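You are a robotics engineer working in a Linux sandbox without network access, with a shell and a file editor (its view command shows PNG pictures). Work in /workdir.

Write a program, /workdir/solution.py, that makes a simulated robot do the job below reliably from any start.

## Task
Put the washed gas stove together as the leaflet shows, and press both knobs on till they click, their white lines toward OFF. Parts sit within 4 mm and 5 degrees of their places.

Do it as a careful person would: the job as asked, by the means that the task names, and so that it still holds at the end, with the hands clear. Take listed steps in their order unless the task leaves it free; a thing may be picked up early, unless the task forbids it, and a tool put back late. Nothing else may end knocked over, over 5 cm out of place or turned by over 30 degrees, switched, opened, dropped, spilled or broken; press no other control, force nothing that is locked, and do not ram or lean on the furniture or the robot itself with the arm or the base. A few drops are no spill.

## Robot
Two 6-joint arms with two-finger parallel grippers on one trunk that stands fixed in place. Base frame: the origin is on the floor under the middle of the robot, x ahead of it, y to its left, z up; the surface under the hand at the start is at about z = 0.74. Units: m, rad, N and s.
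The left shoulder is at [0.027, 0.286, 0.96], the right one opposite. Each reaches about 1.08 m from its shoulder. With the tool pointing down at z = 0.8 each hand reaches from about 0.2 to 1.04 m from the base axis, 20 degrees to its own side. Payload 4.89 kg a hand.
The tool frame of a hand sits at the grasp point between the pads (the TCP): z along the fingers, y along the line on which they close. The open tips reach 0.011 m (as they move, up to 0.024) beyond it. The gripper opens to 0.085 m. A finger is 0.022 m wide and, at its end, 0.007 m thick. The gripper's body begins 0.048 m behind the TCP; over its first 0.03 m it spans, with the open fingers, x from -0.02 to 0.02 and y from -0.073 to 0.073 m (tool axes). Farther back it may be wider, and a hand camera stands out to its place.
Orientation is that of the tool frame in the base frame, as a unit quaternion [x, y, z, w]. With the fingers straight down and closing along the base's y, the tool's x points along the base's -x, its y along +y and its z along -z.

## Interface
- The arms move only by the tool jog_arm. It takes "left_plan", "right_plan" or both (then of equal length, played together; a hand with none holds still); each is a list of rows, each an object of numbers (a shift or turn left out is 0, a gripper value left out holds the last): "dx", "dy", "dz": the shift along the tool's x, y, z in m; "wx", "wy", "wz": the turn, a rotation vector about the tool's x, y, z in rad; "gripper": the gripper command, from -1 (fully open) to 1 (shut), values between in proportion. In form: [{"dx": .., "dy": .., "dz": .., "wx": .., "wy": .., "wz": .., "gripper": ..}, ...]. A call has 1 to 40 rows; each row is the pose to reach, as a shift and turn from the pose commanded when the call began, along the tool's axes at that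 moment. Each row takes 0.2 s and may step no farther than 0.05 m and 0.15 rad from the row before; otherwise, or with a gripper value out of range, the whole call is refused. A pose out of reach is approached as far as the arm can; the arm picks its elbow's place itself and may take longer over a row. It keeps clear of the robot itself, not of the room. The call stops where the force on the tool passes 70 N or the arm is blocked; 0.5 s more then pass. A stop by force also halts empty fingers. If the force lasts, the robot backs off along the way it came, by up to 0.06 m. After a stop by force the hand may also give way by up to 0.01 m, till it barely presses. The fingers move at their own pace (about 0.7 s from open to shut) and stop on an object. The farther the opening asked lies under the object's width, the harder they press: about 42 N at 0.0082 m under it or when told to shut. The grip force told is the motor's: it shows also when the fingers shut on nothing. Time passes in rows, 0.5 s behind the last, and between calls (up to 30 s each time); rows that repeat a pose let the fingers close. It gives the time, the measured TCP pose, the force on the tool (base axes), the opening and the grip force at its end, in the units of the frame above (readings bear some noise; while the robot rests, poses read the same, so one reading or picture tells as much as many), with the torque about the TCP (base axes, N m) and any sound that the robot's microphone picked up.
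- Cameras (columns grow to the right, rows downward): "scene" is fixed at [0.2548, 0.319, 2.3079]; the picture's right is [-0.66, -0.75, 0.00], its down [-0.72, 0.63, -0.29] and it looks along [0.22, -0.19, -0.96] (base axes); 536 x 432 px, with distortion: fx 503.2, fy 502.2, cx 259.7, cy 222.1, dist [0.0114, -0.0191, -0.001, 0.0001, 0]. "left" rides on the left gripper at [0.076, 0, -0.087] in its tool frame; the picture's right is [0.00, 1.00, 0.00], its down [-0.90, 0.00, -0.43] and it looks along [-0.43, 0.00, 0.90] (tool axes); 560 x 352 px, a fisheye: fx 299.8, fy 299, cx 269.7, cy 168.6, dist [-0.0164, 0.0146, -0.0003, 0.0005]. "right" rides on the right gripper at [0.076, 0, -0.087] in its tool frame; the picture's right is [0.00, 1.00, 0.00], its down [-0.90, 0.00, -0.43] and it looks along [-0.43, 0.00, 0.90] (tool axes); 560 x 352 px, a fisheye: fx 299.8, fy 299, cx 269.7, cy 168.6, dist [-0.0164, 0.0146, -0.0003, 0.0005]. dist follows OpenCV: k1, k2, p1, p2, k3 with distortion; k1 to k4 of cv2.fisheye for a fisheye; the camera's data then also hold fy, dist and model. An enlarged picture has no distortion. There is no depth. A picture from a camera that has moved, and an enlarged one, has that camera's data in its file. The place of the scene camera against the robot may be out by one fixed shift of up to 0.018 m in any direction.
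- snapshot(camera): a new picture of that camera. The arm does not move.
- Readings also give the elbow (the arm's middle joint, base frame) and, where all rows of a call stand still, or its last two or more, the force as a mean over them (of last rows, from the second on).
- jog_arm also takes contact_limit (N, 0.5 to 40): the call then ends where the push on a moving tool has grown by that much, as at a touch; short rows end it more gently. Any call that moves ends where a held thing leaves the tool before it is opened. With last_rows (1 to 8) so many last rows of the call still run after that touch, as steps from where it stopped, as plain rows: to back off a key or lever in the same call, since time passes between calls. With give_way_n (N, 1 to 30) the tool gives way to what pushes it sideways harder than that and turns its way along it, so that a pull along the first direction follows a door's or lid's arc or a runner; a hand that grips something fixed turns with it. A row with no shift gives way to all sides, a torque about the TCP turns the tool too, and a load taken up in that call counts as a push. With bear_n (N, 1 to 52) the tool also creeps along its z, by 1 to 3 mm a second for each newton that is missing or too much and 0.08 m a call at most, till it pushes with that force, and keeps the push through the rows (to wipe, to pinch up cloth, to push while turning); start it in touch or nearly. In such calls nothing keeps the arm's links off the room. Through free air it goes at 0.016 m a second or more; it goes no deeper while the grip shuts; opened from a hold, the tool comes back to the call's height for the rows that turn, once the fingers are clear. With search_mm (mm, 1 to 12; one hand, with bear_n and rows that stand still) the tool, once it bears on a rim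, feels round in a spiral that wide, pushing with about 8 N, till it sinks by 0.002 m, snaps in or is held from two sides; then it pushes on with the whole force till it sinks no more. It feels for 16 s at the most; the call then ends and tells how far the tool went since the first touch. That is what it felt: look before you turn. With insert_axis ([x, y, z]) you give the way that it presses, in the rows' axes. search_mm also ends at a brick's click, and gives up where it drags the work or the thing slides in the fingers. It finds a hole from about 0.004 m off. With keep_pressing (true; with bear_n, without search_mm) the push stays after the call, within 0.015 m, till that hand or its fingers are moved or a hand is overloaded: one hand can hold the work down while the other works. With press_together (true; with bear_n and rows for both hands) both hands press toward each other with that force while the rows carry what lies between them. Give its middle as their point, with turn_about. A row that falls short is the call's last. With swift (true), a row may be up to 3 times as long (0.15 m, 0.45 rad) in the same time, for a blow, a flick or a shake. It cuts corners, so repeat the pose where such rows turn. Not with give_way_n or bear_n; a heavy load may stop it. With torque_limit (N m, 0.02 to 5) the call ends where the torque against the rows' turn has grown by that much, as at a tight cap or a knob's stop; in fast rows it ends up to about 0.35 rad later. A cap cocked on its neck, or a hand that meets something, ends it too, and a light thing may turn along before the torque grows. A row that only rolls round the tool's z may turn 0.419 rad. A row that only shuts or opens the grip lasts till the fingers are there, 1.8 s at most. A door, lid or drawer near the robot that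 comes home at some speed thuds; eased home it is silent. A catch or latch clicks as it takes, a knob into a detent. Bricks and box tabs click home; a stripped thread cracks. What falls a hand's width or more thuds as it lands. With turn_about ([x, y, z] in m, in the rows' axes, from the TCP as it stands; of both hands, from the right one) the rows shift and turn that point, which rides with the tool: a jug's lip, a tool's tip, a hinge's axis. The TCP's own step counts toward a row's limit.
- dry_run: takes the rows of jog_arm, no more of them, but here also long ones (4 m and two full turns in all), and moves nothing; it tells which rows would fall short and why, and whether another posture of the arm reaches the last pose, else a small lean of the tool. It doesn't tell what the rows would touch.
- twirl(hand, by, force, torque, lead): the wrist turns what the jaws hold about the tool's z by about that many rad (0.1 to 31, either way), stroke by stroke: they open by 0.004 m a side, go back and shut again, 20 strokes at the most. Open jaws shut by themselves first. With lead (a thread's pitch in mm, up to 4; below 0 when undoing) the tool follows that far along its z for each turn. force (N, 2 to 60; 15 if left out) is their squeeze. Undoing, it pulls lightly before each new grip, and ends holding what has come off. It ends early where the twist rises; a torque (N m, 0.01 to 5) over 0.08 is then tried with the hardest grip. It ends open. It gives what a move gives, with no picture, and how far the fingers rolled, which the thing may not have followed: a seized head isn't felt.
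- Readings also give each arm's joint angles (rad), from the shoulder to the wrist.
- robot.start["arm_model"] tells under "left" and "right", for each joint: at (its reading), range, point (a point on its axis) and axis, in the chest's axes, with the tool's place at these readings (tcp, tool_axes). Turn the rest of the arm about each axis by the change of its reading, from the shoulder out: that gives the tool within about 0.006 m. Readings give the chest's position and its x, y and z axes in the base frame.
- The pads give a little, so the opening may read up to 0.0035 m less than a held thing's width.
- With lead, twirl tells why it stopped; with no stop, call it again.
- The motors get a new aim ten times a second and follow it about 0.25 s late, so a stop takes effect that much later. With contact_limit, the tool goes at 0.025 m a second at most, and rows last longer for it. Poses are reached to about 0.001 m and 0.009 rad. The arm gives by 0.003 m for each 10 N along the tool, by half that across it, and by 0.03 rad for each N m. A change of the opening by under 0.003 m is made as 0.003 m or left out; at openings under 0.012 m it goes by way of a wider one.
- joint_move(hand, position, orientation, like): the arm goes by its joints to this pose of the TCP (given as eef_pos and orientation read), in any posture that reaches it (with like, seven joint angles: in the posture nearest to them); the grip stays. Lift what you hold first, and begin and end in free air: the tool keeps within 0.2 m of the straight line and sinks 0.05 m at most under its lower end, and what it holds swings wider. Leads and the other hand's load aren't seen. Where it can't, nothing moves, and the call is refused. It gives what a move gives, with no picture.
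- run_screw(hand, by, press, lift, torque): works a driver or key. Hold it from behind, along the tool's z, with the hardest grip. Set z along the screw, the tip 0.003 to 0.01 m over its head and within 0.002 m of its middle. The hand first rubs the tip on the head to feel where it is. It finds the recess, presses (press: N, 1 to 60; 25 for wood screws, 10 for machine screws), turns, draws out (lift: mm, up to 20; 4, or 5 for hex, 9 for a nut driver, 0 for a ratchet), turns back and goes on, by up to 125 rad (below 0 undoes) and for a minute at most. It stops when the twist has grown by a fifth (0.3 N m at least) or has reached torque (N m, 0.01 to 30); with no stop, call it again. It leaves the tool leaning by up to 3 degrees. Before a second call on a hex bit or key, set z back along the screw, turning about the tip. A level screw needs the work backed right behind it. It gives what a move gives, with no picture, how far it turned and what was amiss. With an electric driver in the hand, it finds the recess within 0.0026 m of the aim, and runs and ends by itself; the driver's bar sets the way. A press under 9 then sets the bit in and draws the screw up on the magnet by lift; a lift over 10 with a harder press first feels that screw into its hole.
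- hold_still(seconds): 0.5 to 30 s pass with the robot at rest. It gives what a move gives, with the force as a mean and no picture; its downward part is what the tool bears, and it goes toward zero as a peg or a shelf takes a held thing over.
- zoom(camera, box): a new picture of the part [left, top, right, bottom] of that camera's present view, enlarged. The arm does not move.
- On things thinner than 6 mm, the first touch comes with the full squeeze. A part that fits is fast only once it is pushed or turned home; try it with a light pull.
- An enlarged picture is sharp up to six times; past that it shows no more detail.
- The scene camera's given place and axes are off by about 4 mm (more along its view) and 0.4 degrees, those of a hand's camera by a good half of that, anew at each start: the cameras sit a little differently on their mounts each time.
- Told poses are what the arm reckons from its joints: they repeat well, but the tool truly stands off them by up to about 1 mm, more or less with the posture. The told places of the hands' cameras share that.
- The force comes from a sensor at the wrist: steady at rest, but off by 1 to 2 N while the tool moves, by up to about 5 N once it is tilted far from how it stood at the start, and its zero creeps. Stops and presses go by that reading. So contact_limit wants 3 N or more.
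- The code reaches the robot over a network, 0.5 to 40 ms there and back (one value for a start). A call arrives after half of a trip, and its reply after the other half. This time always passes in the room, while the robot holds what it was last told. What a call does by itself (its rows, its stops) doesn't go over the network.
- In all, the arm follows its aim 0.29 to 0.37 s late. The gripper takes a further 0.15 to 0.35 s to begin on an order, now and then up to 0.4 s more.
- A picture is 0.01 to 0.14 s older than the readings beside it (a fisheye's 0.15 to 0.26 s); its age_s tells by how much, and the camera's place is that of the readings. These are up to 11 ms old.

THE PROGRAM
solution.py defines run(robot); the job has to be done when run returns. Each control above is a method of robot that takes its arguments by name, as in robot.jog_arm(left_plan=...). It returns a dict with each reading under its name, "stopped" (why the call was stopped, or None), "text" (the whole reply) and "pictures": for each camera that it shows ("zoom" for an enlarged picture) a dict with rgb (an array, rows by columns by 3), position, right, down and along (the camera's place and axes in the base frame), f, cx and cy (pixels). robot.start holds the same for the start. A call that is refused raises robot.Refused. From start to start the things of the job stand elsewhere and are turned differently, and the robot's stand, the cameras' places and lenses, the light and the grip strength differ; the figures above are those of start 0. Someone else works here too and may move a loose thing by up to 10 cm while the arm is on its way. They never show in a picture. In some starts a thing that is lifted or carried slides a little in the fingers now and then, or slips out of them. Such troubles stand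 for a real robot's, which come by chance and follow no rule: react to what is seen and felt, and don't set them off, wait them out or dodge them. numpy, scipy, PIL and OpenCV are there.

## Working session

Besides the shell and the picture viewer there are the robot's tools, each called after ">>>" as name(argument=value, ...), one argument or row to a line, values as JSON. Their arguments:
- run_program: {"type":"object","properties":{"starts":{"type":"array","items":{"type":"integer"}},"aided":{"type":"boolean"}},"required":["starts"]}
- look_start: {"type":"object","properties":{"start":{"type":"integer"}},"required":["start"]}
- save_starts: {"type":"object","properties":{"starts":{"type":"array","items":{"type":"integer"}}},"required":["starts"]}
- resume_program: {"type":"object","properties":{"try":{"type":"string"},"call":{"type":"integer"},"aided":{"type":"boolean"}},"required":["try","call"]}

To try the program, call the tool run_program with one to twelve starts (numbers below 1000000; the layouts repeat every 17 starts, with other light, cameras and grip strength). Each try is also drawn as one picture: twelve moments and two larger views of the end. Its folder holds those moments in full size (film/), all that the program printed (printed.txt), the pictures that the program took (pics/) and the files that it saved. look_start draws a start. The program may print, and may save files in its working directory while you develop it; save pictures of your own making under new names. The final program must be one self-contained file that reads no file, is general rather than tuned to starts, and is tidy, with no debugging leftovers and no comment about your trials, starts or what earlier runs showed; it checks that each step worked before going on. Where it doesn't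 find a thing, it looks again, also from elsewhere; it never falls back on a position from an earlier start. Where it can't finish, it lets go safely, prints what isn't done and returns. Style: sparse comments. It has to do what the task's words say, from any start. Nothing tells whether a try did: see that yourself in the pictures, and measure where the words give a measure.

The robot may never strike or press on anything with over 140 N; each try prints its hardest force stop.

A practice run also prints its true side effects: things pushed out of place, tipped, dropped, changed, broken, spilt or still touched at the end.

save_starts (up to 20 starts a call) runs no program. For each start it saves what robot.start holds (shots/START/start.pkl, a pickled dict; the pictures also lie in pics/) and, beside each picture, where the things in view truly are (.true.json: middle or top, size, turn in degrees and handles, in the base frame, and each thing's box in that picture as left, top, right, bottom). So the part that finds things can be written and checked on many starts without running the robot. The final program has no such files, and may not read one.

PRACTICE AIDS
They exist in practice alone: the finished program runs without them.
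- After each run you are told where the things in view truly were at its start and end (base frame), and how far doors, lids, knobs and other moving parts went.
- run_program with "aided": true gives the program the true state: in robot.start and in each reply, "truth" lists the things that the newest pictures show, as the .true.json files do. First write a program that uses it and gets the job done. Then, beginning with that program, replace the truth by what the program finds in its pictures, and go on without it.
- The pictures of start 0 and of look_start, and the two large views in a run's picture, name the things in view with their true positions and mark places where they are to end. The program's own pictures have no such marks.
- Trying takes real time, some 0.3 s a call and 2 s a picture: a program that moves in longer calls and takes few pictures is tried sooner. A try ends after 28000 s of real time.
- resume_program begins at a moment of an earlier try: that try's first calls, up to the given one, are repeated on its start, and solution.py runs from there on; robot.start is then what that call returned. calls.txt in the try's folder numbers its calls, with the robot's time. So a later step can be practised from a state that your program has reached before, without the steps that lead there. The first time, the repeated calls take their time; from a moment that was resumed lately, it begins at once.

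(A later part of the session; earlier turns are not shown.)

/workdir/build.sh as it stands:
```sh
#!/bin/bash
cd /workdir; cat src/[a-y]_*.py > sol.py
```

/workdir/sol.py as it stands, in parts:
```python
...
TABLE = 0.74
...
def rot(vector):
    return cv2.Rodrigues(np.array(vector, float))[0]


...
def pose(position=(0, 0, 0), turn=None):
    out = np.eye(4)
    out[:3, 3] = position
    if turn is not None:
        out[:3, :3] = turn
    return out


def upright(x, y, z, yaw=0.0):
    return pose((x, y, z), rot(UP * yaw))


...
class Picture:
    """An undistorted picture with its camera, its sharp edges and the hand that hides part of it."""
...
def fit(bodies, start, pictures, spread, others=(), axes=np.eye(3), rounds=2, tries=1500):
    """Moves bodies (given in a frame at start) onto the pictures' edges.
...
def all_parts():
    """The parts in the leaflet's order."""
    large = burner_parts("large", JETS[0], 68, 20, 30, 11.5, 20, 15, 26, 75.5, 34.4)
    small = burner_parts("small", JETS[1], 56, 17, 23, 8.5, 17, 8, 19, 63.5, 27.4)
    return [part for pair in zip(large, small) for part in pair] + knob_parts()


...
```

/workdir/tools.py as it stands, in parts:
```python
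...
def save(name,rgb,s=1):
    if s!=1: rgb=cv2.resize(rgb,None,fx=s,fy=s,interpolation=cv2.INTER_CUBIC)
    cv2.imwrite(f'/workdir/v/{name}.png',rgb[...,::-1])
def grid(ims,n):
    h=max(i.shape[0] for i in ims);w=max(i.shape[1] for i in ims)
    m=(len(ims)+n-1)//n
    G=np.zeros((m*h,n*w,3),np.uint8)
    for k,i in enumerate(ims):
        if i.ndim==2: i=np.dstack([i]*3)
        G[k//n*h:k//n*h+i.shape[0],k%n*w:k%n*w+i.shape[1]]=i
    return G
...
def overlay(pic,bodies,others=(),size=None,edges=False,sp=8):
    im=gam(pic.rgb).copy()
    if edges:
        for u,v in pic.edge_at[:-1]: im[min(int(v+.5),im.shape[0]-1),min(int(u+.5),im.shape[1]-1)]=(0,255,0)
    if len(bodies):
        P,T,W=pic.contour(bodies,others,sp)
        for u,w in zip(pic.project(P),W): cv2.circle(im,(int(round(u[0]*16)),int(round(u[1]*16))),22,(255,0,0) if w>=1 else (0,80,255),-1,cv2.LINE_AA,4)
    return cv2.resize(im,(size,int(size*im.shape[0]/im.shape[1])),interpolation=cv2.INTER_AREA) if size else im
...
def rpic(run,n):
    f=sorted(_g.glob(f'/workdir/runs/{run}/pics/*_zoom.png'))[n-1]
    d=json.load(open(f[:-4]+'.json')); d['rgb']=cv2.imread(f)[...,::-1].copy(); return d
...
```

```bash
cd /workdir; cat src/h_job.py; cat dev_toss.py toss.sh drop.sh dev.sh show.sh; cat tools.py
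```

```text
# ---------------------------------------------------------------- job

TRIES_PER_PART = 12


class Job:
    def __init__(self, robot):
        self.left, self.right = self.arms = Arm(robot, "left"), Arm(robot, "right")
        self.scene = Scene()
        self.planner = Planner(self.scene)
        self.active = self.left
        self.stove_in_doubt = False

    # moving

    def go(self, arm, goal):
        if arm is not self.active:
            self.park()
            self.active = arm
        arm.move(*self.planner.route(arm, goal), speed=0.15 if arm.load else 0.22)

    def park(self):
        self.go(self.active, rest_pose(self.active.outward))

    def withdraw(self, length=LOOK_HEIGHT):
        self.active.move(self.planner.retreat(self.active, length), speed=0.1)

    # looking

    def look_at(self, bodies, border=0.012):
        points = skin_of(bodies)[::3]
        return self.active.look(np.vstack([points + shift * border for shift in circle(4)]), 2)

    def look_twice(self, points, distance, border, hiders=()):
        """Two pictures of the points from different sides."""
        pictures = []
        for _ in range(2):
            arms = [self.active] if pictures else self.arms
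            arm, frame = self.planner.viewpoint(arms, points, distance, hiders, pictures[0].eye if pictures else None)
            self.go(arm, frame)
            if self.planner.room(arm, frame, self.scene.bodies(), FULL_OPENING) > BERTH:
                arm.open(FULL_OPENING)
            pictures.append(arm.look(np.vstack([points + shift * border for shift in circle(4)]), 2))
        return pictures

    def close_pictures(self, part, frame):
        points = apply(frame, part.shape.skin[::len(part.shape.skin) // 80 + 1])
        points = points[distance_to(self.scene.bodies(part), points) > 0] + UP * 2 * MM
        if len(points) < 10:
            raise Setback(f"the {part.name} cannot lie there")
        return self.look_twice(points, 0.14 + 1.3 * part.shape.reach, 0.025, self.scene.bodies(part))

    def survey(self, offset):
        pictures = []
        for arm, y, xs in ((self.right, -0.42, (0.56, 0.72, 0.88)), (self.left, 0.42, (0.56, 0.72, 0.88)),
                           (self.left, 0, (0.76, 0.56))):
            for x in xs:
                frame = arm.in_reach(pose((x + offset, y - offset * np.sign(y), SURVEY_HEIGHT), pointing(0)))
                if self.planner.room(arm, frame, self.scene.bodies()) < BERTH:
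                    continue
                self.go(arm, frame)
                arm.open(FULL_OPENING)
                below = np.r_[frame[:2, 3], TABLE]
                pictures += [arm.look([below + (dx, side * dy, 0) for dx in (-0.12, 0.2) for dy in (-0.06, 0.33)], 4)
                             for side in (1, -1)]
        return pictures

    def locate_stove(self):
        pictures = []
        for offset in (0, -0.06):
            pictures += self.survey(offset)
            if self.scene.stove is not None and self.scene.fit_stove(pictures, self.scene.stove):
                return pictures
            if self.scene.find_stove(pictures):
                return pictures
        raise Setback("the stove was not found")

    def begin(self):
        for arm in self.arms:
            arm.open(FULL_OPENING)
            arm.move(raised(arm.aim, max(SURVEY_HEIGHT - arm.aim[2, 3], 0)), rest_pose(arm.outward))
        for arm in self.arms:
            for ahead in (0.06, 0.16, 0.26):
                self.go(arm, shifted(rest_pose(arm.outward), (ahead, 0, 0)))
                if arm.calibrate():
                    break
        pictures = self.locate_stove()
        for y in (0, -0.1, 0.15):
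            self.go(self.left, pose((0.58, y, SURVEY_HEIGHT), pointing(0, 45 * DEG)))
            corners = [(x, y + side, z) for x, z in ((0.83, TABLE), (1.1, 1.05)) for side in (-0.36, 0.36)]
            if self.scene.find_leaflet(self.left.look(corners)):
                break
        doubtful = self.scene.take_stock(pictures)
        self.scene.find_wall(pictures)
        self.adopt(doubtful)
        self.scene.find_wall(pictures)
        self.scene.map_table()

    def adopt(self, sightings):
        """Looks at each sighting from close by and takes the part and attitude that fit it best."""
        scene = self.scene
        while True:
            sightings = [(part, frame) for part, frame in sightings
                         if part.pose is None and scene.has_room_for(part, frame, 8 * MM)]
            if not sightings:
                return
            first, place = sightings[0]
            middles = np.array([apply(frame, part.shape.middle) for part, frame in sightings])
            here = np.linalg.norm(middles - middles[0], axis=1) < 0.7 * first.shape.reach
            rivals, sightings = list(itertools.compress(sightings, here)), list(itertools.compress(sightings, ~here))
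            try:
                pictures = self.close_pictures(first, place)
            except Setback:
                continue
            matches = [(part, scene.triangulate(part, frame, pictures[0], pictures)) for part, frame in rivals[:12]]
            part, match = max(matches, key=lambda entry: entry[1].score)
            if match.score > LIKELY and scene.has_room_for(part, match.pose):
                part.pose = match.pose

    def search(self, part):
        """Looks for a part round its last place, then farther and farther from there."""
        scene = self.scene
        places = [] if part.pose is None else [np.r_[part.middle[:2], TABLE]]
        places += sorted(scene.tiles, key=lambda tile: np.linalg.norm(tile - (places + scene.tiles)[0]))
        part.pose = None
        for place in places:
            try:
                pictures = self.look_twice(place + UP * 0.03 + circle(8) * 0.05, 0.33, 0.06 + part.shape.reach)
            except Setback:
                continue
            scene.forget_moved(pictures)
            self.adopt(scene.sightings(pictures, around(place, 0.16)))
            if part.pose is not None:
                return
        raise Lost(f"the {part.name} was not found")

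    # handling

    def free_seats(self, part):
        return [seat for seat in part.seats if not any(seat is other.seat for other in self.scene.parts)]

    def plan_for(self, part, arms):
        plan = self.planner.fitting(part, self.free_seats(part), arms) if tilt_of(part.pose) < 40 * DEG else None
        plan = plan or self.planner.righting(part, arms)
        if not plan:
            raise Setback(f"no grip on the {part.name}")
        return plan

    def pick_up(self, part):
        plan = self.plan_for(part, self.arms)
        arm = plan.arm
        if stands_on_table(part.pose):
            self.go(arm, arm.in_reach(backed(plan.pick, LOOK_HEIGHT)))
            arm.open(plan.grip.opening)
            match = self.scene.examine(part, part.pose, [self.look_at([part.body])], 4)
            if match.score < LIKELY:
                raise Setback(f"the {part.name} is not where it was")
            part.pose = match.pose
            plan = self.plan_for(part, [arm])
        before = backed(plan.pick, 0.045)
        self.go(arm, before)
        arm.open(plan.grip.opening)
        arm.settle(before)
        if arm.feel(plan.pick):
            raise Setback(f"touched something on the way to the {part.name}")
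        arm.shut()
        if arm.width < 1.2 * MM or abs(arm.width - plan.grip.width) > 4.5 * MM:
            arm.open(plan.grip.opening)
            raise Setback(f"missed the {part.name}")
        arm.load, arm.load_pose = part, inverse(arm.tool) @ part.pose
        return plan

    def measure_load(self):
        arm = self.active
        part, tool = arm.load, arm.tool
        picture = self.look_at([(part.shape, tool @ arm.load_pose)], 0.008)
        best = Match(None)
        for spread in ((2, 1.5, 2, 2, 3, 2), (6, 2, 6, 4, 10, 4), (10, 2, 10, 6, 25, 8)):
            match = fit([(part.shape, pose())], tool @ arm.load_pose, [picture], spread, axes=tool[:3, :3],
                        rounds=3, tries=3000)
            best = match if match.score > best.score + 0.03 else best
            if best.score > SURE:
                break
        if best.score < 0.4:
            raise Setback(f"the {part.name} is not seen in the fingers")
        arm.load_pose = inverse(tool) @ best.pose

    def sight_seat(self, plan):
        """The seat's pose as the camera of the loaded hand sees it."""
        arm, stove = plan.arm, self.scene.stove
        part, stack = arm.load, self.scene.stack_at(plan.seat)
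        mates = [stack[0]] if len(stack) < 3 else [stack[-1], stack[-2]] if part.round else [stack[1], stack[-2]]
        views = self.planner.views_past_load(arm, plan.place, moved(mates[:1], stove), part.depth + 0.02)
        for view, span in zip(views, (3, 5, 8)):
            self.go(arm, view)
            picture = self.look_at(moved(mates[:1], stove))
            for mate in mates:
                others = moved([body for body in stack if body is not mate], stove) + arm.bodies(arm.tool)[2:]
                match = fit([mate], stove, [picture], (span, span, 0, 0, 0, 0), others)
                if match.score > LIKELY and match.count > 30:
                    return match.pose @ plan.seat
        self.stove_in_doubt = True
        raise Setback(f"the seat of the {part.name} is not seen")

    def levelled(self, target):
        """The tool pose that puts the load on the target with the least turning."""
        arm = self.active
        held = arm.aim @ arm.load_pose
        if arm.load.round:
            turn = unit(np.cross(held[:3, 2], UP)) * tilt_of(held)
            target = pose(target[:3, 3], rot(turn) @ held[:3, :3])
        else:
            target = min(target @ arm.load.spins, key=lambda frame: angle_between(frame, held))
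        return target @ inverse(arm.load_pose)

    def insert(self, plan, target):
        arm, part = plan.arm, plan.arm.load
        obstacles, clear = self.scene.bodies(part), part.depth + 0.007
        self.go(arm, raised(shifted(plan.place, (target - self.scene.stove @ plan.seat)[:3, 3]), clear))
        for shift in np.vstack([np.zeros((2, 3)), circle(4) * 2 * MM]):
            self.measure_load()
            goal = shifted(self.levelled(target), shift)
            stops = [z for z in np.arange(-1.5 * MM, part.slack, 0.5 * MM)
                     if clearance(arm.bodies(raised(goal, z), plan.grip.opening)[:2], obstacles) > 0.3 * MM]
            if not stops or not arm.reaches(np.array([goal, raised(goal, clear)]), 0.005).all():
                raise Setback(f"the {part.name} sits badly in the fingers")
            arm.settle(raised(goal, clear))
            if not arm.feel(raised(goal, stops[0]), 4.0) or arm.tool[2, 3] - goal[2, 3] < part.slack:
                return
            arm.move(raised(goal, clear), speed=0.05)
        raise Setback(f"the {part.name} does not go in")

    def press(self):
        """Bears down harder and harder till the knob clicks."""
        arm = self.active
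        down = [float(v) for v in -arm.aim[2, :3]]
        for force in (14, 26, 38, 52):
            if not arm.heard_click():
                arm.call([{}] * 8, bear_n=force, insert_axis=down)
                arm.aim = arm.tool
        return arm.heard_click()

    def check_seated(self, part, target):
        match = fit([(part.shape, pose())], target, [self.look_at([(part.shape, target)])],
                    (2, 2, 2, 2, 2, 0 if part.round else 3), self.scene.bodies(part))
        if match.score < LIKELY or not part.sits_on(match.pose, target):
            pictures = self.close_pictures(part, target)
            match = self.scene.triangulate(part, target, pictures[0], pictures)
        if match.score < LIKELY or not part.sits_on(match.pose, target):
            raise Setback(f"the {part.name} does not sit right")
        part.pose = match.pose

    def let_go(self, opening):
        arm = self.active
        arm.load.pose = arm.tool @ arm.load_pose
        arm.open(opening)
        self.withdraw()

    def lay_down(self, opening):
        arm, part = self.active, self.active.load
        _, tool = self.planner.least_tilt(arm, part, inverse(arm.load_pose), opening)
        place = None if tool is None else self.planner.laying(arm, part, tool, opening)
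        if place is None:
            raise Setback(f"no place for the {part.name}")
        self.go(arm, raised(place, 0.03))
        arm.feel(raised(place, -1 * MM), 4.0)
        self.let_go(opening)

    def install(self, part):
        plan = self.pick_up(part)
        if plan.seat is None:
            self.lay_down(plan.grip.opening)
            self.search(part)
            return
        target = self.sight_seat(plan)
        plan.arm.sounds = ""
        self.insert(plan, target)
        clicked = part.shape is not KNOB or self.press()
        self.let_go(plan.grip.opening)
        if not clicked:
            raise Setback(f"the {part.name} did not click")
        self.check_seated(part, target)
        part.seat = plan.seat

    def free_hand(self):
        self.withdraw(0.045)
        if self.active.load:
            self.lay_down(self.active.width + 0.014)

    def recover(self, part):
        self.free_hand()
        if self.stove_in_doubt:
            self.stove_in_doubt = False
            self.locate_stove()
        self.search(part)

    def fit_part(self, part):
        setback = None if part.pose is not None else Setback(f"the {part.name} was not found")
        for attempt in range(TRIES_PER_PART):
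            self.planner.variety = 0.6 * max(attempt - 1, 0)
            try:
                if setback:
                    self.recover(part)
                setback = None
                self.install(part)
            except Setback as trouble:
                setback = trouble
            if part.seat is not None:
                return
        raise Lost(setback or f"the {part.name} could not be stood up")

    def review(self):
        """Looks at the outermost parts once more and marks those that were knocked out of place."""
        for part in self.scene.parts[6:]:
            pictures = self.close_pictures(part, part.pose)
            match = self.scene.triangulate(part, part.pose, pictures[0], pictures)
            if match.score < 0.35 or not part.sits_on(match.pose, part.pose):
                part.seat = None
                self.search(part)

    def assemble(self):
        for _ in range(3):
            for part in self.scene.parts:
                if part.seat is None:
                    self.fit_part(part)
            self.review()
            if all(part.seat is not None for part in self.scene.parts):
                return

    def clear_away(self):
        """Sets down what is still held and takes the hand out of the way."""
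        arm = self.active
        with contextlib.suppress(Setback):
            if arm.load:
                self.free_hand()
        with contextlib.suppress(Setback):
            if arm.load:
                arm.feel(raised(arm.aim, TABLE - skin_of(arm.bodies(arm.aim))[:, 2].min()), 4.0)
                self.let_go(arm.width + 0.014)
        with contextlib.suppress(Setback):
            self.park()


def run(robot):
    job = Job(robot)
    try:
        job.begin()
        job.assemble()
    except (Setback, Lost) as trouble:
        print(f"Stopped: {trouble}.")
    job.clear_away()
    left_over = [part.name for part in job.scene.parts if part.seat is None]
    print(f"Not fitted: {', '.join(left_over)}." if left_over else "The stove is put together.")


import traceback
def toss(j,part,rng,total):
    obst=j.scene.bodies(part); arm=j.left if part.middle[1]>0 else j.right
    grips=[g for g in part.side_grips+part.grips]
    def lean(g): return np.arccos(np.clip(-g.frame[2,2],-1,1))/DEG
    grips=[g for g in grips if lean(g)<=max(total-70,9)]
    grips.sort(key=lambda g:-lean(g)+g.cost-lean(g)/10+rng.random())
    for g in grips:
        pick=j.planner.best_pose(arm,part.pose@part.spins@g.frame,g.opening,obst)[1]
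        if pick is None: continue
        ax=unit(pick[:3,1]*(1,1,0)); ax=ax*(1 if np.cross(ax,pick[:3,2])[2]<0 else -1)
        if lean(g)<12: ax=ax*(1 if np.cross(ax,pick[:3,2])@pick[:3,0]<0 else -1)
        tl=turned(pick,ax*min(total,lean(g)+82)*DEG,pick[:3,3])
        low=min(skin_of([(arm.shape(.085),tl),(CAMERA_HOUSING,tl),(part.shape,tl@inverse(pick)@part.pose)])[:,2].min(),backed(tl,arm.tool_length)[2,3]-LINK_RADIUS-.02)
        tl=raised(tl,TABLE+0.012-low); tl[:2,3]=0
        drop=j.planner.best_pose(arm,pose(part.pose[:3,3]*(1,1,0))@spins(24)@tl,min(g.opening+.01,.085),obst,slack=0.0)[1]
        if drop is not None: break
    else: log('DROP none',part.name); return False
    j.go(arm,backed(pick,.045)); arm.open(g.opening); arm.feel(pick); arm.shut()
    arm.load,arm.load_pose=part,inverse(arm.tool)@part.pose
    j.go(arm,drop); part.pose=arm.tool@arm.load_pose; arm.open(min(g.opening+.01,.085)); arm.call([{}]*5)
    log('DROP',part.name,'tilt %.0f z %.0f'%(tilt_of(part.pose)/DEG,(part.middle[2]-TABLE)*1000)); return True
def run(robot):
    global SPY
    SPY=Spy(robot); j=Job(SPY); j.begin()
    rng=np.random.default_rng(int(abs(robot.start['left_eef_pos'][0])*1e5)+SEED)
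    for k in WHICH:
        part=j.scene.parts[k]
        j.planner.variety=0
        if part.pose is None: continue
        try:
            if not toss(j,part,rng,rng.choice(ANGLES)): continue
        except Setback as e: log('DROP fail',part.name,e)
        for attempt in range(5):
            try:
                j.recover(part)
                if stands_on_table(part.pose): break
                plan=j.pick_up(part); j.lay_down(plan.grip.opening)
            except Setback as e:
                j.planner.variety+=0.6
                if 'no grip' in str(e): break
            except Lost: log('!! LOST'); break
            except Exception: log('Trace',traceback.format_exc()[-600:]); break
        log('FINAL',part.name,attempt,tru(part))
    log('END cpu %.0f'%_time.process_time())
#!/bin/bash
cd /workdir; ./build.sh; (cat sol.py dev_spy.py dev_toss.py; echo "WHICH=$1; ANGLES=$2; SEED=${3:-0}") > solution.py; python3 -c "import solution"
#!/bin/bash
cd /workdir; ./build.sh; (cat sol.py dev_spy.py dev_drop.py; echo "PROB=$1; SPAN=$2; SEED=${3:-0}") > solution.py; python3 -c "import solution"
#!/bin/bash
cd /workdir; ./build.sh; cat sol.py dev_spy.py > solution.py; python3 -c "import solution"
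#!/bin/bash
# short view of logs
for d in "$@"; do echo "== $d"; grep -E "begin|!!|cands|close|FOUND|laid|END|DROP|Trace|FINAL" $d/log.txt | grep -v "^.*STOP stopped in row" | cut -c1-${W:-200}; done
import pickle, json, numpy as np, cv2
def start(i): return pickle.load(open(f'/workdir/shots/{i}/start.pkl','rb'))
def truth(i):
    out={}
    for c in ['scene','left','right']:
        for t in json.load(open(f'/workdir/shots/{i}/pics/000_{c}.true.json'))['things']:
            out[(t['name'],tuple(t['centre']))]=t
    return list(out.values())
def save(name,rgb,s=1):
    if s!=1: rgb=cv2.resize(rgb,None,fx=s,fy=s,interpolation=cv2.INTER_CUBIC)
    cv2.imwrite(f'/workdir/v/{name}.png',rgb[...,::-1])
def grid(ims,n):
    h=max(i.shape[0] for i in ims);w=max(i.shape[1] for i in ims)
    m=(len(ims)+n-1)//n
    G=np.zeros((m*h,n*w,3),np.uint8)
    for k,i in enumerate(ims):
        if i.ndim==2: i=np.dstack([i]*3)
        G[k//n*h:k//n*h+i.shape[0],k%n*w:k%n*w+i.shape[1]]=i
    return G
def pk(run,name): return pickle.load(open(f'/workdir/runs/{run}/{name}.pkl','rb'))
def zp(run,name):
    p=pk(run,name)['pictures']; return p[list(p)[0]]
def gam(im,g=0.6): return (255*(im/255.)**g).astype(np.uint8)
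def overlay(pic,bodies,others=(),size=None,edges=False,sp=8):
    im=gam(pic.rgb).copy()
    if edges:
        for u,v in pic.edge_at[:-1]: im[min(int(v+.5),im.shape[0]-1),min(int(u+.5),im.shape[1]-1)]=(0,255,0)
    if len(bodies):
        P,T,W=pic.contour(bodies,others,sp)
        for u,w in zip(pic.project(P),W): cv2.circle(im,(int(round(u[0]*16)),int(round(u[1]*16))),22,(255,0,0) if w>=1 else (0,80,255),-1,cv2.LINE_AA,4)
    return cv2.resize(im,(size,int(size*im.shape[0]/im.shape[1])),interpolation=cv2.INTER_AREA) if size else im
import glob as _g
def rpic(run,n):
    f=sorted(_g.glob(f'/workdir/runs/{run}/pics/*_zoom.png'))[n-1]
    d=json.load(open(f[:-4]+'.json')); d['rgb']=cv2.imread(f)[...,::-1].copy(); return d
def sheet(run,ns,size=400,cols=4,name='a'):
    ims=[]
    for n in ns:
        im=cv2.resize(gam(rpic(run,n)['rgb']),(size,size),interpolation=cv2.INTER_AREA); cv2.putText(im,str(n),(4,18),0,.6,(255,0,0),2); ims.append(im)
    save(name,grid(ims,cols))
```

```bash
cd /workdir; cat dev_spy.py dev_drop.py; cat t11.py; ls runs; W=260 ./show.sh runs/015_start3 runs/015_start8
```

```text
import pickle as _pk, time as _time, sys as _sys
class Spy:
    def __init__(s, robot): s.r=robot; s.start=robot.start; s.Refused=robot.Refused; s.truth={}; s.n=0; s.np=0; s.t=0; s.note(robot.start)
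    def note(s, rep):
        kn=[t for t in rep.get('truth',[]) or [] if 'knob' in t['name']]
        for t in rep.get('truth',[]) or []:
            if 'knob' not in t['name']: s.truth[t['name']]=t
        if kn: s.knobs=kn
        s.t=rep.get('time',s.t)
        return rep
    def __getattr__(s,k):
        def f(**a):
            s.n+=1; s.np+=k=='zoom'
            s.last=s.note(getattr(s.r,k)(**a))
            if s.last.get('stopped') and 'as much as was asked' not in s.last['stopped']: log('STOP',s.last['stopped'][:120],[np.round(s.last[h+'_eef_pos'],3) for h in ('left','right') if h+'_plan' in a])
            for key in s.last:
                if 'sound' in key or 'hear' in key: log('SOUND',key,s.last[key])
            return s.last
        return f
SPY=None
def log(*a):
    with open('log.txt','a') as f: print('[%d p%d %.0fs]'%(SPY.n,SPY.np,SPY.t),*a,file=f)
def tru(part):
    c=getattr(SPY,'knobs',[]) if part.shape is KNOB else [SPY.truth[part.name]] if part.name in SPY.truth else []
    return ' '.join('TRUE %s tilt %s'%(t['centre'],t['tilt']) for t in c)
def mm(v): return '('+' '.join('%.1f'%x for x in np.array(v)*1000)+')'
def dg(v): return '('+' '.join('%.1f'%x for x in np.array(v)/DEG)+')'
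def err(part,frame):
    mid=apply(frame,part.shape.middle)
    c=getattr(SPY,'knobs',[]) if part.shape is KNOB else [SPY.truth[part.name]] if part.name in SPY.truth else []
    if not c: return ''
    t=min(c,key=lambda t:np.linalg.norm(mid-t['centre']))
    return 'err'+mm(mid-t['centre'])+' tilt %.1f/%s'%(tilt_of(frame)/DEG,t['tilt'])+('' if part.round else ' dyaw %.1f'%(wrap(yaw_of(frame)-t['yaw']*DEG,2*np.pi/len(part.spins))/DEG))
FITS=[]
_fit=fit
def fit(bodies,start,pictures,*a,**k):
    m=_fit(bodies,start,pictures,*a,**k); FITS.append((m,start)); del FITS[:-5]; return m
def hook(cls,name):
    def deco(after):
        orig=getattr(cls,name)
        def f(self,*a,**k):
            try: r=orig(self,*a,**k)
            except Setback as e:
                if not getattr(e,'told',0): e.told=1; log('!!',name,type(e).__name__,e,'lastfit %.2f'%FITS[-1][0].score if FITS else '')
                raise
            after(self,r,*a); return r
        setattr(cls,name,f)
    return deco
@hook(Job,'begin')
def _(j,r):
    sc=j.scene; log('begin',[mm(a.lens_error) for a in j.arms],'stove',mm(sc.stove[:2,3]),dg([yaw_of(sc.stove)]),'leaf',sc.leaflet is not None and mm(sc.leaflet[:2,3]),'wall %.3f'%sc.wall,'missing',[p.name for p in sc.parts if p.pose is None],'cpu %.0f'%_time.process_time())
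@hook(Job,'pick_up')
def _(j,p,part,*a):
    log('PICK',part.name,p.arm.side,'cost %.1f/%.1f'%(p.cost,p.grip.cost),'roll',dg([p.arm.posture(p.pick)[1],p.arm.posture(p.place)[1]]),'w %.1f'%(p.arm.width*1000),'fit %.2f'%FITS[-1][0].score,err(part,part.pose),'off',mm(p.arm.tool[:3,3]-p.pick[:3,3]))
@hook(Job,'sight_seat')
def _(j,t,plan):
    seat=plan.seat; arm=plan.arm
    log('  seat %.2f n%d'%(FITS[-1][0].score,FITS[-1][0].count),mm((t-j.scene.stove@seat)[:3,3]),'view',mm(arm.aim[:3,3]-plan.place[:3,3]))
@hook(Job,'measure_load')
def _(j,r):
    arm=j.active; m,s=FITS[-1]; T=arm.tool; sh=arm.load.shape
    log('  load %.2f n%d'%(m.score,m.count),'shift',mm((apply(m.pose,sh.middle)-apply(s,sh.middle))@T[:3,:3]),'turn',dg(rotvec(m.pose[:3,:3]@s[:3,:3].T)@T[:3,:3]),err(arm.load,m.pose))
@hook(Arm,'feel')
def _(arm,r,goal,*a):
    if r or arm.load: log('  feel',r,mm(arm.tool[:3,3]-goal[:3,3]),np.round(arm.reading[arm.side+'_wrist_force'],1))
@hook(Job,'insert')
def _(j,r,plan,target): log('  inserted',mm((plan.arm.tool@plan.arm.load_pose-target)[:3,3]))
RIV=None
@hook(Job,'close_pictures')
def _(j,r,*a):
    global RIV; flush(); RIV=[]
@hook(Scene,'triangulate')
def _(sc,m,part,*a):
    if RIV is not None: RIV.append((m.score,part,m.pose))
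def flush():
    global RIV
    if RIV:
        RIV.sort(key=lambda e:-e[0]); seen=[]
        for s,p,f in RIV:
            if not any(q is p and abs(tilt_of(f)-tilt_of(g))<0.15 for _,q,g in seen): seen.append((s,p,f))
        log('  close',mm(apply(RIV[0][2],RIV[0][1].shape.middle)),' '.join('%s %.2f t%.0f;'%(p.name[:1]+p.name.split()[-1],s,tilt_of(f)/DEG) for s,p,f in seen[:3]))
    RIV=None
@hook(Job,'adopt')
def _(j,r,*a): flush()
@hook(Job,'lay_down')
def _(j,r,*a): log('  laid',mm(j.active.tool[:3,3]),'lean %.0f'%(180-tilt_of(j.active.tool)/DEG))
@hook(Job,'press')
def _(j,r): log('  press',r,np.round(j.active.reading[j.active.side+'_wrist_force']))
@hook(Job,'review')
def _(j,r): flush()
@hook(Job,'go')
def _(*a): pass
@hook(Job,'look_twice')
def _(*a): pass
@hook(Job,'install')
def _(j,r,part): pass
@hook(Job,'recover')
def _(j,r,part): pass
@hook(Job,'plan_for')
def _(j,r,part,*a): pass
@hook(Scene,'candidates')
def _(sc,r,finders,*a):
    if len(finders)>1: log('  cands',len(r),['%s %.2f %s t%.0f'%(p.name[:1]+p.name.split()[-1],m.score,mm(apply(m.pose,p.shape.middle)),tilt_of(m.pose)/DEG) for p,m in r[:2]],'cpu %.0f'%_time.process_time())
@hook(Job,'check_seated')
def _(j,r,part,target):
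    flush(); m,s=FITS[-1]; log('  check %.2f n%d'%(m.score,m.count),mm((m.pose-target)[:3,3]),dg(rotvec(m.pose[:3,:3]@target[:3,:3].T)),err(part,m.pose))
@hook(Job,'search')
def _(j,r,part,*a): log('FOUND',part.name,mm(part.middle),'tilt %.0f'%(tilt_of(part.pose)/DEG),err(part,part.pose))
_run=run
def run(robot):
    global SPY
    SPY=Spy(robot); _run(SPY); log('END cpu %.0f'%_time.process_time())


_follow=Arm.follow; _dropped={}; _rng=None
def follow(self,frames,**o):
    global _rng
    frames=list(frames)
    if _rng is None: _rng=np.random.default_rng(int(abs(SPY.start['left_eef_pos'][0])*1e5)+SEED)
    part=self.load
    if part is not None and len(frames)>14 and not o and part.name not in _dropped:
        _dropped[part.name]=1
        if _rng.random()<PROB:
            k=int(_rng.uniform(*SPAN)*len(frames)); k=min(max(k,5),len(frames)-1)
            if k>34: _follow(self,frames[:k-20]); frames=frames[k-20:]; k=20
            rows=[self.row(f) for f in frames[:k+1]]
            for r in rows[-4:]: r['gripper']=float(np.clip(1-2*(self.width+0.02)/0.085,-1,1))
            self.load=None; self.call(rows); self.aim=self.tool; part.pose=frames[k-1]@self.load_pose
            log('DROP',part.name,mm(part.middle))
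            raise Setback('dev drop')
    return _follow(self,frames,**o)
Arm.follow=follow
from tools import *
from sol import *
parts={p.name:p for p in all_parts()}
def P(run,n,err=(0,0,0)):
    d=rpic(run,n); return Picture(d)
ims=[]
for run,n,name,xy,flip in [('010_start5',50,'large',(0.596,0.549),0),('010_start5',57,'small',(0.9,-0.152),0),('010_start5',60,'small',(0.911,-0.198),1),('010_start1',44,'large',(0.838,0.453),0),('010_start1',57,'small',(0.67,-0.272),0)]:
    pic=P(run,n); sh=parts[name+' burner cap'].shape
    f=upright(*xy,TABLE) if not flip else pose((*xy,TABLE+0.016),rot((np.pi,0,0)))
    m=fit([(sh,pose())],f,[pic],(4,4,3,0,0,0))
    print(n,m.score,(m.pose[:3,3]-f[:3,3])*1000,pic.rgb.shape)
    ims.append(overlay(pic,[(sh,m.pose)],edges=True,size=640))
save('a',grid(ims,3))
002_start1
003_start4
004_start21
005_start1
006_start0
007_start1
007_start2
007_start3
007_start4
007_start5
007_start6
007_start7
007_start8
008_start0
009_start0
010_start1
010_start5
011_start5
011_start7
012_start0
012_start2
013_start2
014_start2
015_start3
015_start8
== runs/015_start3
[34 p19 46s] begin ['(-1.6 1.3 -0.3)', '(1.0 1.8 4.3)'] stove (731.4 94.7) (-86.5) leaf (1075.9 38.9) wall -0.699 missing [] cpu 33
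[34 p19 46s] DROP none large drip pan
[34 p19 46s] DROP none small drip pan
[43 p19 103s] DROP large pan support tilt 138 z 90
[49 p21 114s]   cands 3 ['lsupport 0.82 (922.9 513.6 771.4) t180', 'lsupport 0.81 (922.9 513.5 771.4) t180'] cpu 68
[53 p23 150s]   close (922.8 513.6 772.7) lsupport 0.86 t180;
[53 p23 150s] FOUND large pan support (922.8 513.6 772.7) tilt 180 err(0.8 0.6 1.7) tilt 179.8/180 dyaw -31.2
[58 p23 166s] !! pick_up Setback touched something on the way to the large pan support lastfit 0.86
[64 p25 179s]   cands 2 ['lsupport 0.82 (929.8 487.3 772.4) t180', 'lsupport 0.82 (929.8 487.3 772.4) t180'] cpu 109
[68 p27 214s]   close (929.8 487.7 772.8) lsupport 0.85 t180;
[68 p27 214s] FOUND large pan support (929.8 487.7 772.8) tilt 180 err(0.8 0.7 0.8) tilt 179.8/180 dyaw -22.9
[74 p27 230s] !! pick_up Setback touched something on the way to the large pan support lastfit 0.85
[80 p29 242s]   cands 3 ['lsupport 0.82 (932.2 477.9 772.3) t180', 'lsupport 0.82 (932.2 477.9 772.3) t180'] cpu 151
[84 p31 277s]   close (932.2 477.9 772.8) lsupport 0.82 t180;
[84 p31 277s] FOUND large pan support (932.2 477.9 772.8) tilt 180 err(0.2 -0.1 1.8) tilt 179.8/180 dyaw 16.6
[88 p31 292s] !! pick_up Setback touched something on the way to the large pan support lastfit 0.82
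[94 p33 304s]   cands 1 ['lsupport 0.80 (935.9 463.9 772.6) t180'] cpu 190
[98 p35 339s]   close (935.7 463.9 773.0) lsupport 0.84 t180;
[98 p35 339s] FOUND large pan support (935.7 463.9 773.0) tilt 180 err(0.7 -0.1 2.0) tilt 179.8/180 dyaw 22.1
[103 p35 354s] !! pick_up Setback touched something on the way to the large pan support lastfit 0.84
[109 p37 366s]   cands 2 ['lsupport 0.82 (939.4 450.1 772.4) t180', 'lsupport 0.81 (939.4 450.1 772.4) t180'] cpu 228
[113 p39 401s]   close (938.8 450.5 773.3) lsupport 0.76 t180;
[113 p39 401s] FOUND large pan support (938.8 450.5 773.3) tilt 180 err(2.8 -12.5 2.3) tilt 179.8/180 dyaw -6.8
[120 p39 418s] !! pick_up Setback touched something on the way to the large pan support lastfit 0.76
[120 p39 418s] FINAL large pan support 4 TRUE [0.941, 0.443, 0.771] tilt 180
[130 p39 454s] DROP small pan support tilt 130 z 83
[136 p41 465s]   cands 2 ['ssupport 0.80 (875.5 -351.2 772.8) t180', 'ssupport 0.80 (875.5 -351.2 772.8) t180'] cpu 268
[140 p43 500s]   close (875.3 -351.0 772.4) ssupport 0.86 t180;
[140 p43 500s] FOUND small pan support (875.3 -351.0 772.4) tilt 180 err(0.3 -1.0 1.4) tilt 179.7/180 dyaw -24.7
[153 p43 535s]   laid (680.3 -386.7 842.9) lean 73
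[159 p45 546s]   cands 0 [] cpu 306
[163 p47 581s]   cands 0 [] cpu 319
[167 p49 599s]   cands 0 [] cpu 351
[171 p51 635s]   cands 0 [] cpu 363
[175 p53 653s]   cands 0 [] cpu 393
[179 p55 690s]   cands 0 [] cpu 404
[183 p57 705s]   cands 0 [] cpu 433
[189 p59 748s]   cands 0 [] cpu 463
[193 p61 782s]   cands 0 [] cpu 497
[197 p63 819s]   cands 0 [] cpu 533
[201 p65 854s]   cands 0 [] cpu 564
[205 p67 890s]   cands 0 [] cpu 597
[209 p69 926s]   cands 1 ['ssupport 0.37 (939.8 433.6 781.2) t170'] cpu 635
[213 p71 961s]   close (935.6 438.1 791.5) ssupport 0.24 t171;
[217 p73 968s]   cands 0 [] cpu 669
[221 p75 1003s]   cands 0 [] cpu 700
[225 p77 1040s]   cands 0 [] cpu 737
[229 p79 1075s]   cands 0 [] cpu 750
[233 p81 1094s]   cands 0 [] cpu 762
[237 p83 1112s]   cands 0 [] cpu 778
[237 p83 1112s] !! LOST
[237 p83 1112s] FINAL small pan support 1 TRUE [0.594, -0.42, 0.795] tilt 105
[245 p83 1154s] DROP large flame ring tilt 140 z 87
[251 p85 1167s]   cands 9 ['lring 0.84 (681.1 671.6 749.0) t0', 'lring 0.79 (680.5 671.4 749.0) t0'] cpu 809
[255 p87 1202s]   close (680.0 672.1 749.0) lring 0.84 t0; lring 0.29 t170; lring 0.24 t139;
[255 p87 1202s] FOUND large flame ring (680.0 672.1 749.0) tilt 0 err(-0.0 0.1 0.0) tilt 0.0/0
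[255 p87 1202s] FINAL large flame ring 0 TRUE [0.68, 0.672, 0.749] tilt 0
[264 p87 1234s] DROP small burner cap tilt 130 z 66
[270 p89 1247s]   cands 15 ['scap 0.82 (718.9 -252.0 748.0) t0', 'scap 0.74 (719.6 -252.1 744.9) t1'] cpu 874
[274 p91 1283s]   close (719.3 -251.2 744.5) scap 0.60 t1; scap 0.56 t179; scap 0.49 t15;
[274 p91 1283s] FOUND small burner cap (719.3 -251.2 744.5) tilt 1 err(0.3 -0.2 -3.5) tilt 0.9/180
[283 p91 1311s]   laid (679.2 -386.1 846.9) lean 0
[289 p93 1320s]   cands 16 ['scap 0.91 (677.5 -388.4 748.0) t0', 'scap 0.86 (679.0 -387.4 748.0) t0'] cpu 941
[293 p95 1356s]   close (679.3 -386.8 744.6) scap 0.75 t1; scap 0.74 t180;
[293 p95 1356s] FOUND small burner cap (679.3 -386.8 744.6) tilt 1 err(0.3 0.2 -3.4) tilt 1.3/180
[302 p95 1378s]   laid (679.3 -387.3 848.2) lean 0
[308 p97 1387s]   cands 15 ['scap 0.91 (677.3 -388.6 748.0) t0', 'scap 0.89 (678.9 -387.7 748.0) t0'] cpu 1007
[312 p99 1423s]   close (679.3 -387.0 744.4) scap 0.74 t2; scap 0.73 t180; scap 0.58 t17;
[312 p99 1423s] FOUND small burner cap (679.3 -387.0 744.4) tilt 2 err(0.3 -0.0 -3.6) tilt 1.5/180
[316 p99 1434s] !! pick_up Setback touched something on the way to the small burner cap lastfit 0.58
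[322 p101 1443s]   cands 13 ['scap 0.90 (677.4 -388.7 748.0) t0', 'scap 0.86 (679.0 -387.7 748.0) t0'] cpu 1074
[326 p103 1479s]   close (679.0 -387.1 748.0) scap 0.69 t0; scap 0.64 t180; scap 0.53 t15;
[326 p103 1479s] FOUND small burner cap (679.0 -387.1 748.0) tilt 0 err(-0.0 -0.1 0.0) tilt 0.0/180
[326 p103 1479s] FINAL small burner cap 3 TRUE [0.679, -0.387, 0.748] tilt 180
[326 p103 1479s] END cpu 1076
== runs/015_start8
[34 p19 47s] begin ['(-0.0 -0.9 0.3)', '(0.4 -0.1 2.2)'] stove (646.0 10.0) (-88.4) leaf (984.1 -99.8) wall -0.795 missing [] cpu 35
[34 p19 47s] DROP none large drip pan
[34 p19 47s] DROP none small drip pan
[40 p19 97s] !! go Setback the large pan support slipped out of the fingers lastfit 0.76
[40 p19 97s] DROP fail large pan support the large pan support slipped out of the fingers
[41 p19 99s] !! recover Setback the left arm fell short lastfit 0.76
[47 p21 110s]   cands 4 ['lsupport 0.84 (894.5 398.0 771.3) t0', 'lsupport 0.81 (894.5 397.8 771.3) t0'] cpu 64
[51 p23 143s]   close (894.6 398.0 771.3) lsupport 0.85 t0;
[51 p23 143s] FOUND large pan support (894.6 398.0 771.3) tilt 0 err(0.6 -0.0 0.3) tilt 0.0/0 dyaw 0.4
[51 p23 143s] FINAL large pan support 1 TRUE [0.894, 0.398, 0.771] tilt 0
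[60 p23 173s] DROP small pan support tilt 100 z 83
[66 p25 185s]   cands 1 ['ssupport 0.79 (721.1 -318.2 806.9) t90'] cpu 96
[70 p27 219s]   close (721.5 -318.2 806.4) ssupport 0.76 t90;
[70 p27 219s] FOUND small pan support (721.5 -318.2 806.4) tilt 90 err(0.5 0.8 0.4) tilt 90.2/90 dyaw -44.5
[82 p27 251s]   laid (685.0 -368.1 867.0) lean 8
[88 p29 260s]   cands 4 ['ssupport 0.78 (755.9 -368.2 771.3) t0', 'ssupport 0.78 (755.9 -368.2 771.3) t0'] cpu 128
[92 p31 294s]   close (755.8 -368.4 771.3) ssupport 0.80 t0;
[92 p31 294s] FOUND small pan support (755.8 -368.4 771.3) tilt 0 err(0.8 0.6 0.3) tilt 0.0/0 dyaw 0.0
[92 p31 294s] FINAL small pan support 1 TRUE [0.755, -0.369, 0.771] tilt 0
[100 p31 323s] DROP large flame ring tilt 100 z 43
[105 p33 333s]   cands 6 ['lring 0.80 (627.7 520.5 749.6) t180', 'lring 0.79 (627.8 520.5 749.4) t180'] cpu 165
[109 p35 368s]   close (627.7 520.7 749.3) lring 0.88 t180; lring 0.38 t0;
[109 p35 368s] FOUND large flame ring (627.7 520.7 749.3) tilt 180 err(0.7 0.7 0.3) tilt 179.8/180
[119 p35 398s]   laid (715.5 494.8 834.2) lean 76
[125 p37 410s]   cands 8 ['lring 0.76 (691.8 461.7 749.0) t0', 'lring 0.76 (691.8 461.7 749.0) t0'] cpu 199
[129 p39 444s]   close (691.5 461.5 749.0) lring 0.82 t0; lring 0.27 t172;
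[129 p39 444s] FOUND large flame ring (691.5 461.5 749.0) tilt 0 err(0.5 0.5 0.0) tilt 0.0/0
[129 p39 444s] FINAL large flame ring 1 TRUE [0.691, 0.461, 0.749] tilt 0
[137 p39 472s] DROP small burner cap tilt 100 z 31
[143 p41 483s]   cands 11 ['scap 0.96 (588.9 -485.0 748.0) t0', 'scap 0.90 (591.0 -484.4 744.7) t2'] cpu 225
[147 p43 513s]   close (590.1 -485.2 744.8) scap 0.85 t1; scap 0.75 t179; scap 0.61 t19;
[147 p43 513s] FOUND small burner cap (590.1 -485.2 744.8) tilt 1 err(0.1 0.8 -3.2) tilt 1.3/180
[159 p43 540s]   laid (656.9 -479.0 847.6) lean 0
[165 p45 548s]   cands 7 ['scap 0.90 (657.6 -478.6 748.0) t0', 'scap 0.82 (658.3 -478.5 743.5) t1'] cpu 256
[169 p47 584s]   close (657.3 -479.3 744.6) scap 0.88 t2; scap 0.79 t179;
[169 p47 584s] FOUND small burner cap (657.3 -479.3 744.6) tilt 2 err(0.3 0.7 -3.4) tilt 1.5/180
[178 p47 605s]   laid (657.3 -479.0 847.5) lean 0
[184 p49 614s]   cands 10 ['scap 0.94 (656.2 -478.4 748.0) t0', 'scap 0.89 (657.8 -477.6 744.9) t2'] cpu 290
[188 p51 650s]   close (657.5 -478.6 744.0) scap 0.80 t2; scap 0.71 t179;
[188 p51 650s] FOUND small burner cap (657.5 -478.6 744.0) tilt 2 err(0.5 0.4 -4.0) tilt 1.9/180
[197 p51 673s]   laid (656.7 -479.0 848.2) lean 0
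[203 p53 682s]   cands 8 ['scap 0.93 (657.1 -479.0 748.0) t0', 'scap 0.87 (657.8 -478.8 744.5) t1'] cpu 324
[207 p55 718s]   close (657.0 -479.6 744.3) scap 0.80 t2; scap 0.72 t179;
[207 p55 718s] FOUND small burner cap (657.0 -479.6 744.3) tilt 2 err(-0.0 0.4 -3.7) tilt 2.1/180
[219 p55 744s]   laid (656.4 -479.4 847.4) lean 0
[225 p57 752s]   cands 11 ['scap 0.94 (657.0 -478.4 748.0) t0', 'scap 0.89 (657.6 -478.4 744.4) t2'] cpu 356
[229 p59 788s]   close (656.8 -479.3 744.2) scap 0.86 t2; scap 0.77 t179;
[229 p59 788s] FOUND small burner cap (656.8 -479.3 744.2) tilt 2 err(-0.2 0.7 -3.8) tilt 1.9/180
[241 p59 814s]   laid (657.1 -478.5 847.6) lean 0
[241 p59 814s] FINAL small burner cap 4 TRUE [0.657, -0.479, 0.748] tilt 180
[241 p59 814s] END cpu 358
```

```bash
cd /workdir; ./build.sh; cat > t15.py <<'E'
from tools import *
from sol import *
import json,glob
parts={p.name:p for p in all_parts()}
LENS={'015_start8':{'left':(0,-0.9,0.3),'right':(0.4,-0.1,2.2)},'015_start3':{'left':(-1.6,1.3,-0.3),'right':(1.0,1.8,4.3)}}
def P(run,n,side):
    d=rpic(run,n)
    # tool axes from camera axes
    cam=np.array([d['right'],d['down'],d['along']])
    lens=np.array([[0,1,0],[-.9,0,-.43],[-.43,0,.9]])
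    return Picture(d),d
if __name__=='__main__':
    p,d=P('015_start8',42,'right'); print({k:v for k,v in d.items() if k!='rgb'})
    ims=[]
    sh=parts['small burner cap'].shape
    for run,ns,xy in [('015_start8',(42,43),(0.590,-0.486)),('015_start3',(90,91),(0.719,-0.251))]:
        pics=[P(run,n,'right')[0] for n in ns]
        for flip in (0,1):
            f=upright(*xy,TABLE) if not flip else pose((*xy,TABLE+0.016),rot((np.pi,0,0)))
            m=fit([(sh,pose())],f,pics,(3,3,3,0,0,0))
            print(run,flip,m.score,m.count,(m.pose[:3,3]-f[:3,3])*1000)
            for pic in pics: ims.append(overlay(pic,[(sh,m.pose)],edges=True,size=480))
    save('a',grid(ims,4))
E
python3 t15.py; ls runs/015_start8 | head -20; ls runs/015_start8/pics | head
```

```text
{'position': [0.5646, -0.4816, 0.9134], 'right': [0.1242, 0.9923, 0.0046], 'down': [0.8944, -0.114, 0.4326], 'along': [0.4297, -0.0495, -0.9016], 'f': 869.8, 'cx': 285.8, 'cy': 580.6, 'age_s': 0.174}
015_start8 0 0.8703999136350189 236.25 [ 0.42696219  0.81409582 -0.8146623 ]
015_start8 1 0.7313185549926611 359.0 [0.43860449 0.8291974  3.18151025]
015_start3 0 0.598709028425919 246.75 [ 1.62828311 -1.84103379  1.21639172]
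015_start3 1 0.5600945506559453 372.25 [ 1.70389224 -1.76738415  5.10717452]
calls.txt
film
film.png
log.txt
pics
printed.txt
solution.py
000_left.json
000_left.png
000_right.json
000_right.png
000_scene.json
000_scene.png
005_zoom.json
005_zoom.png
009_zoom.json
009_zoom.png
```

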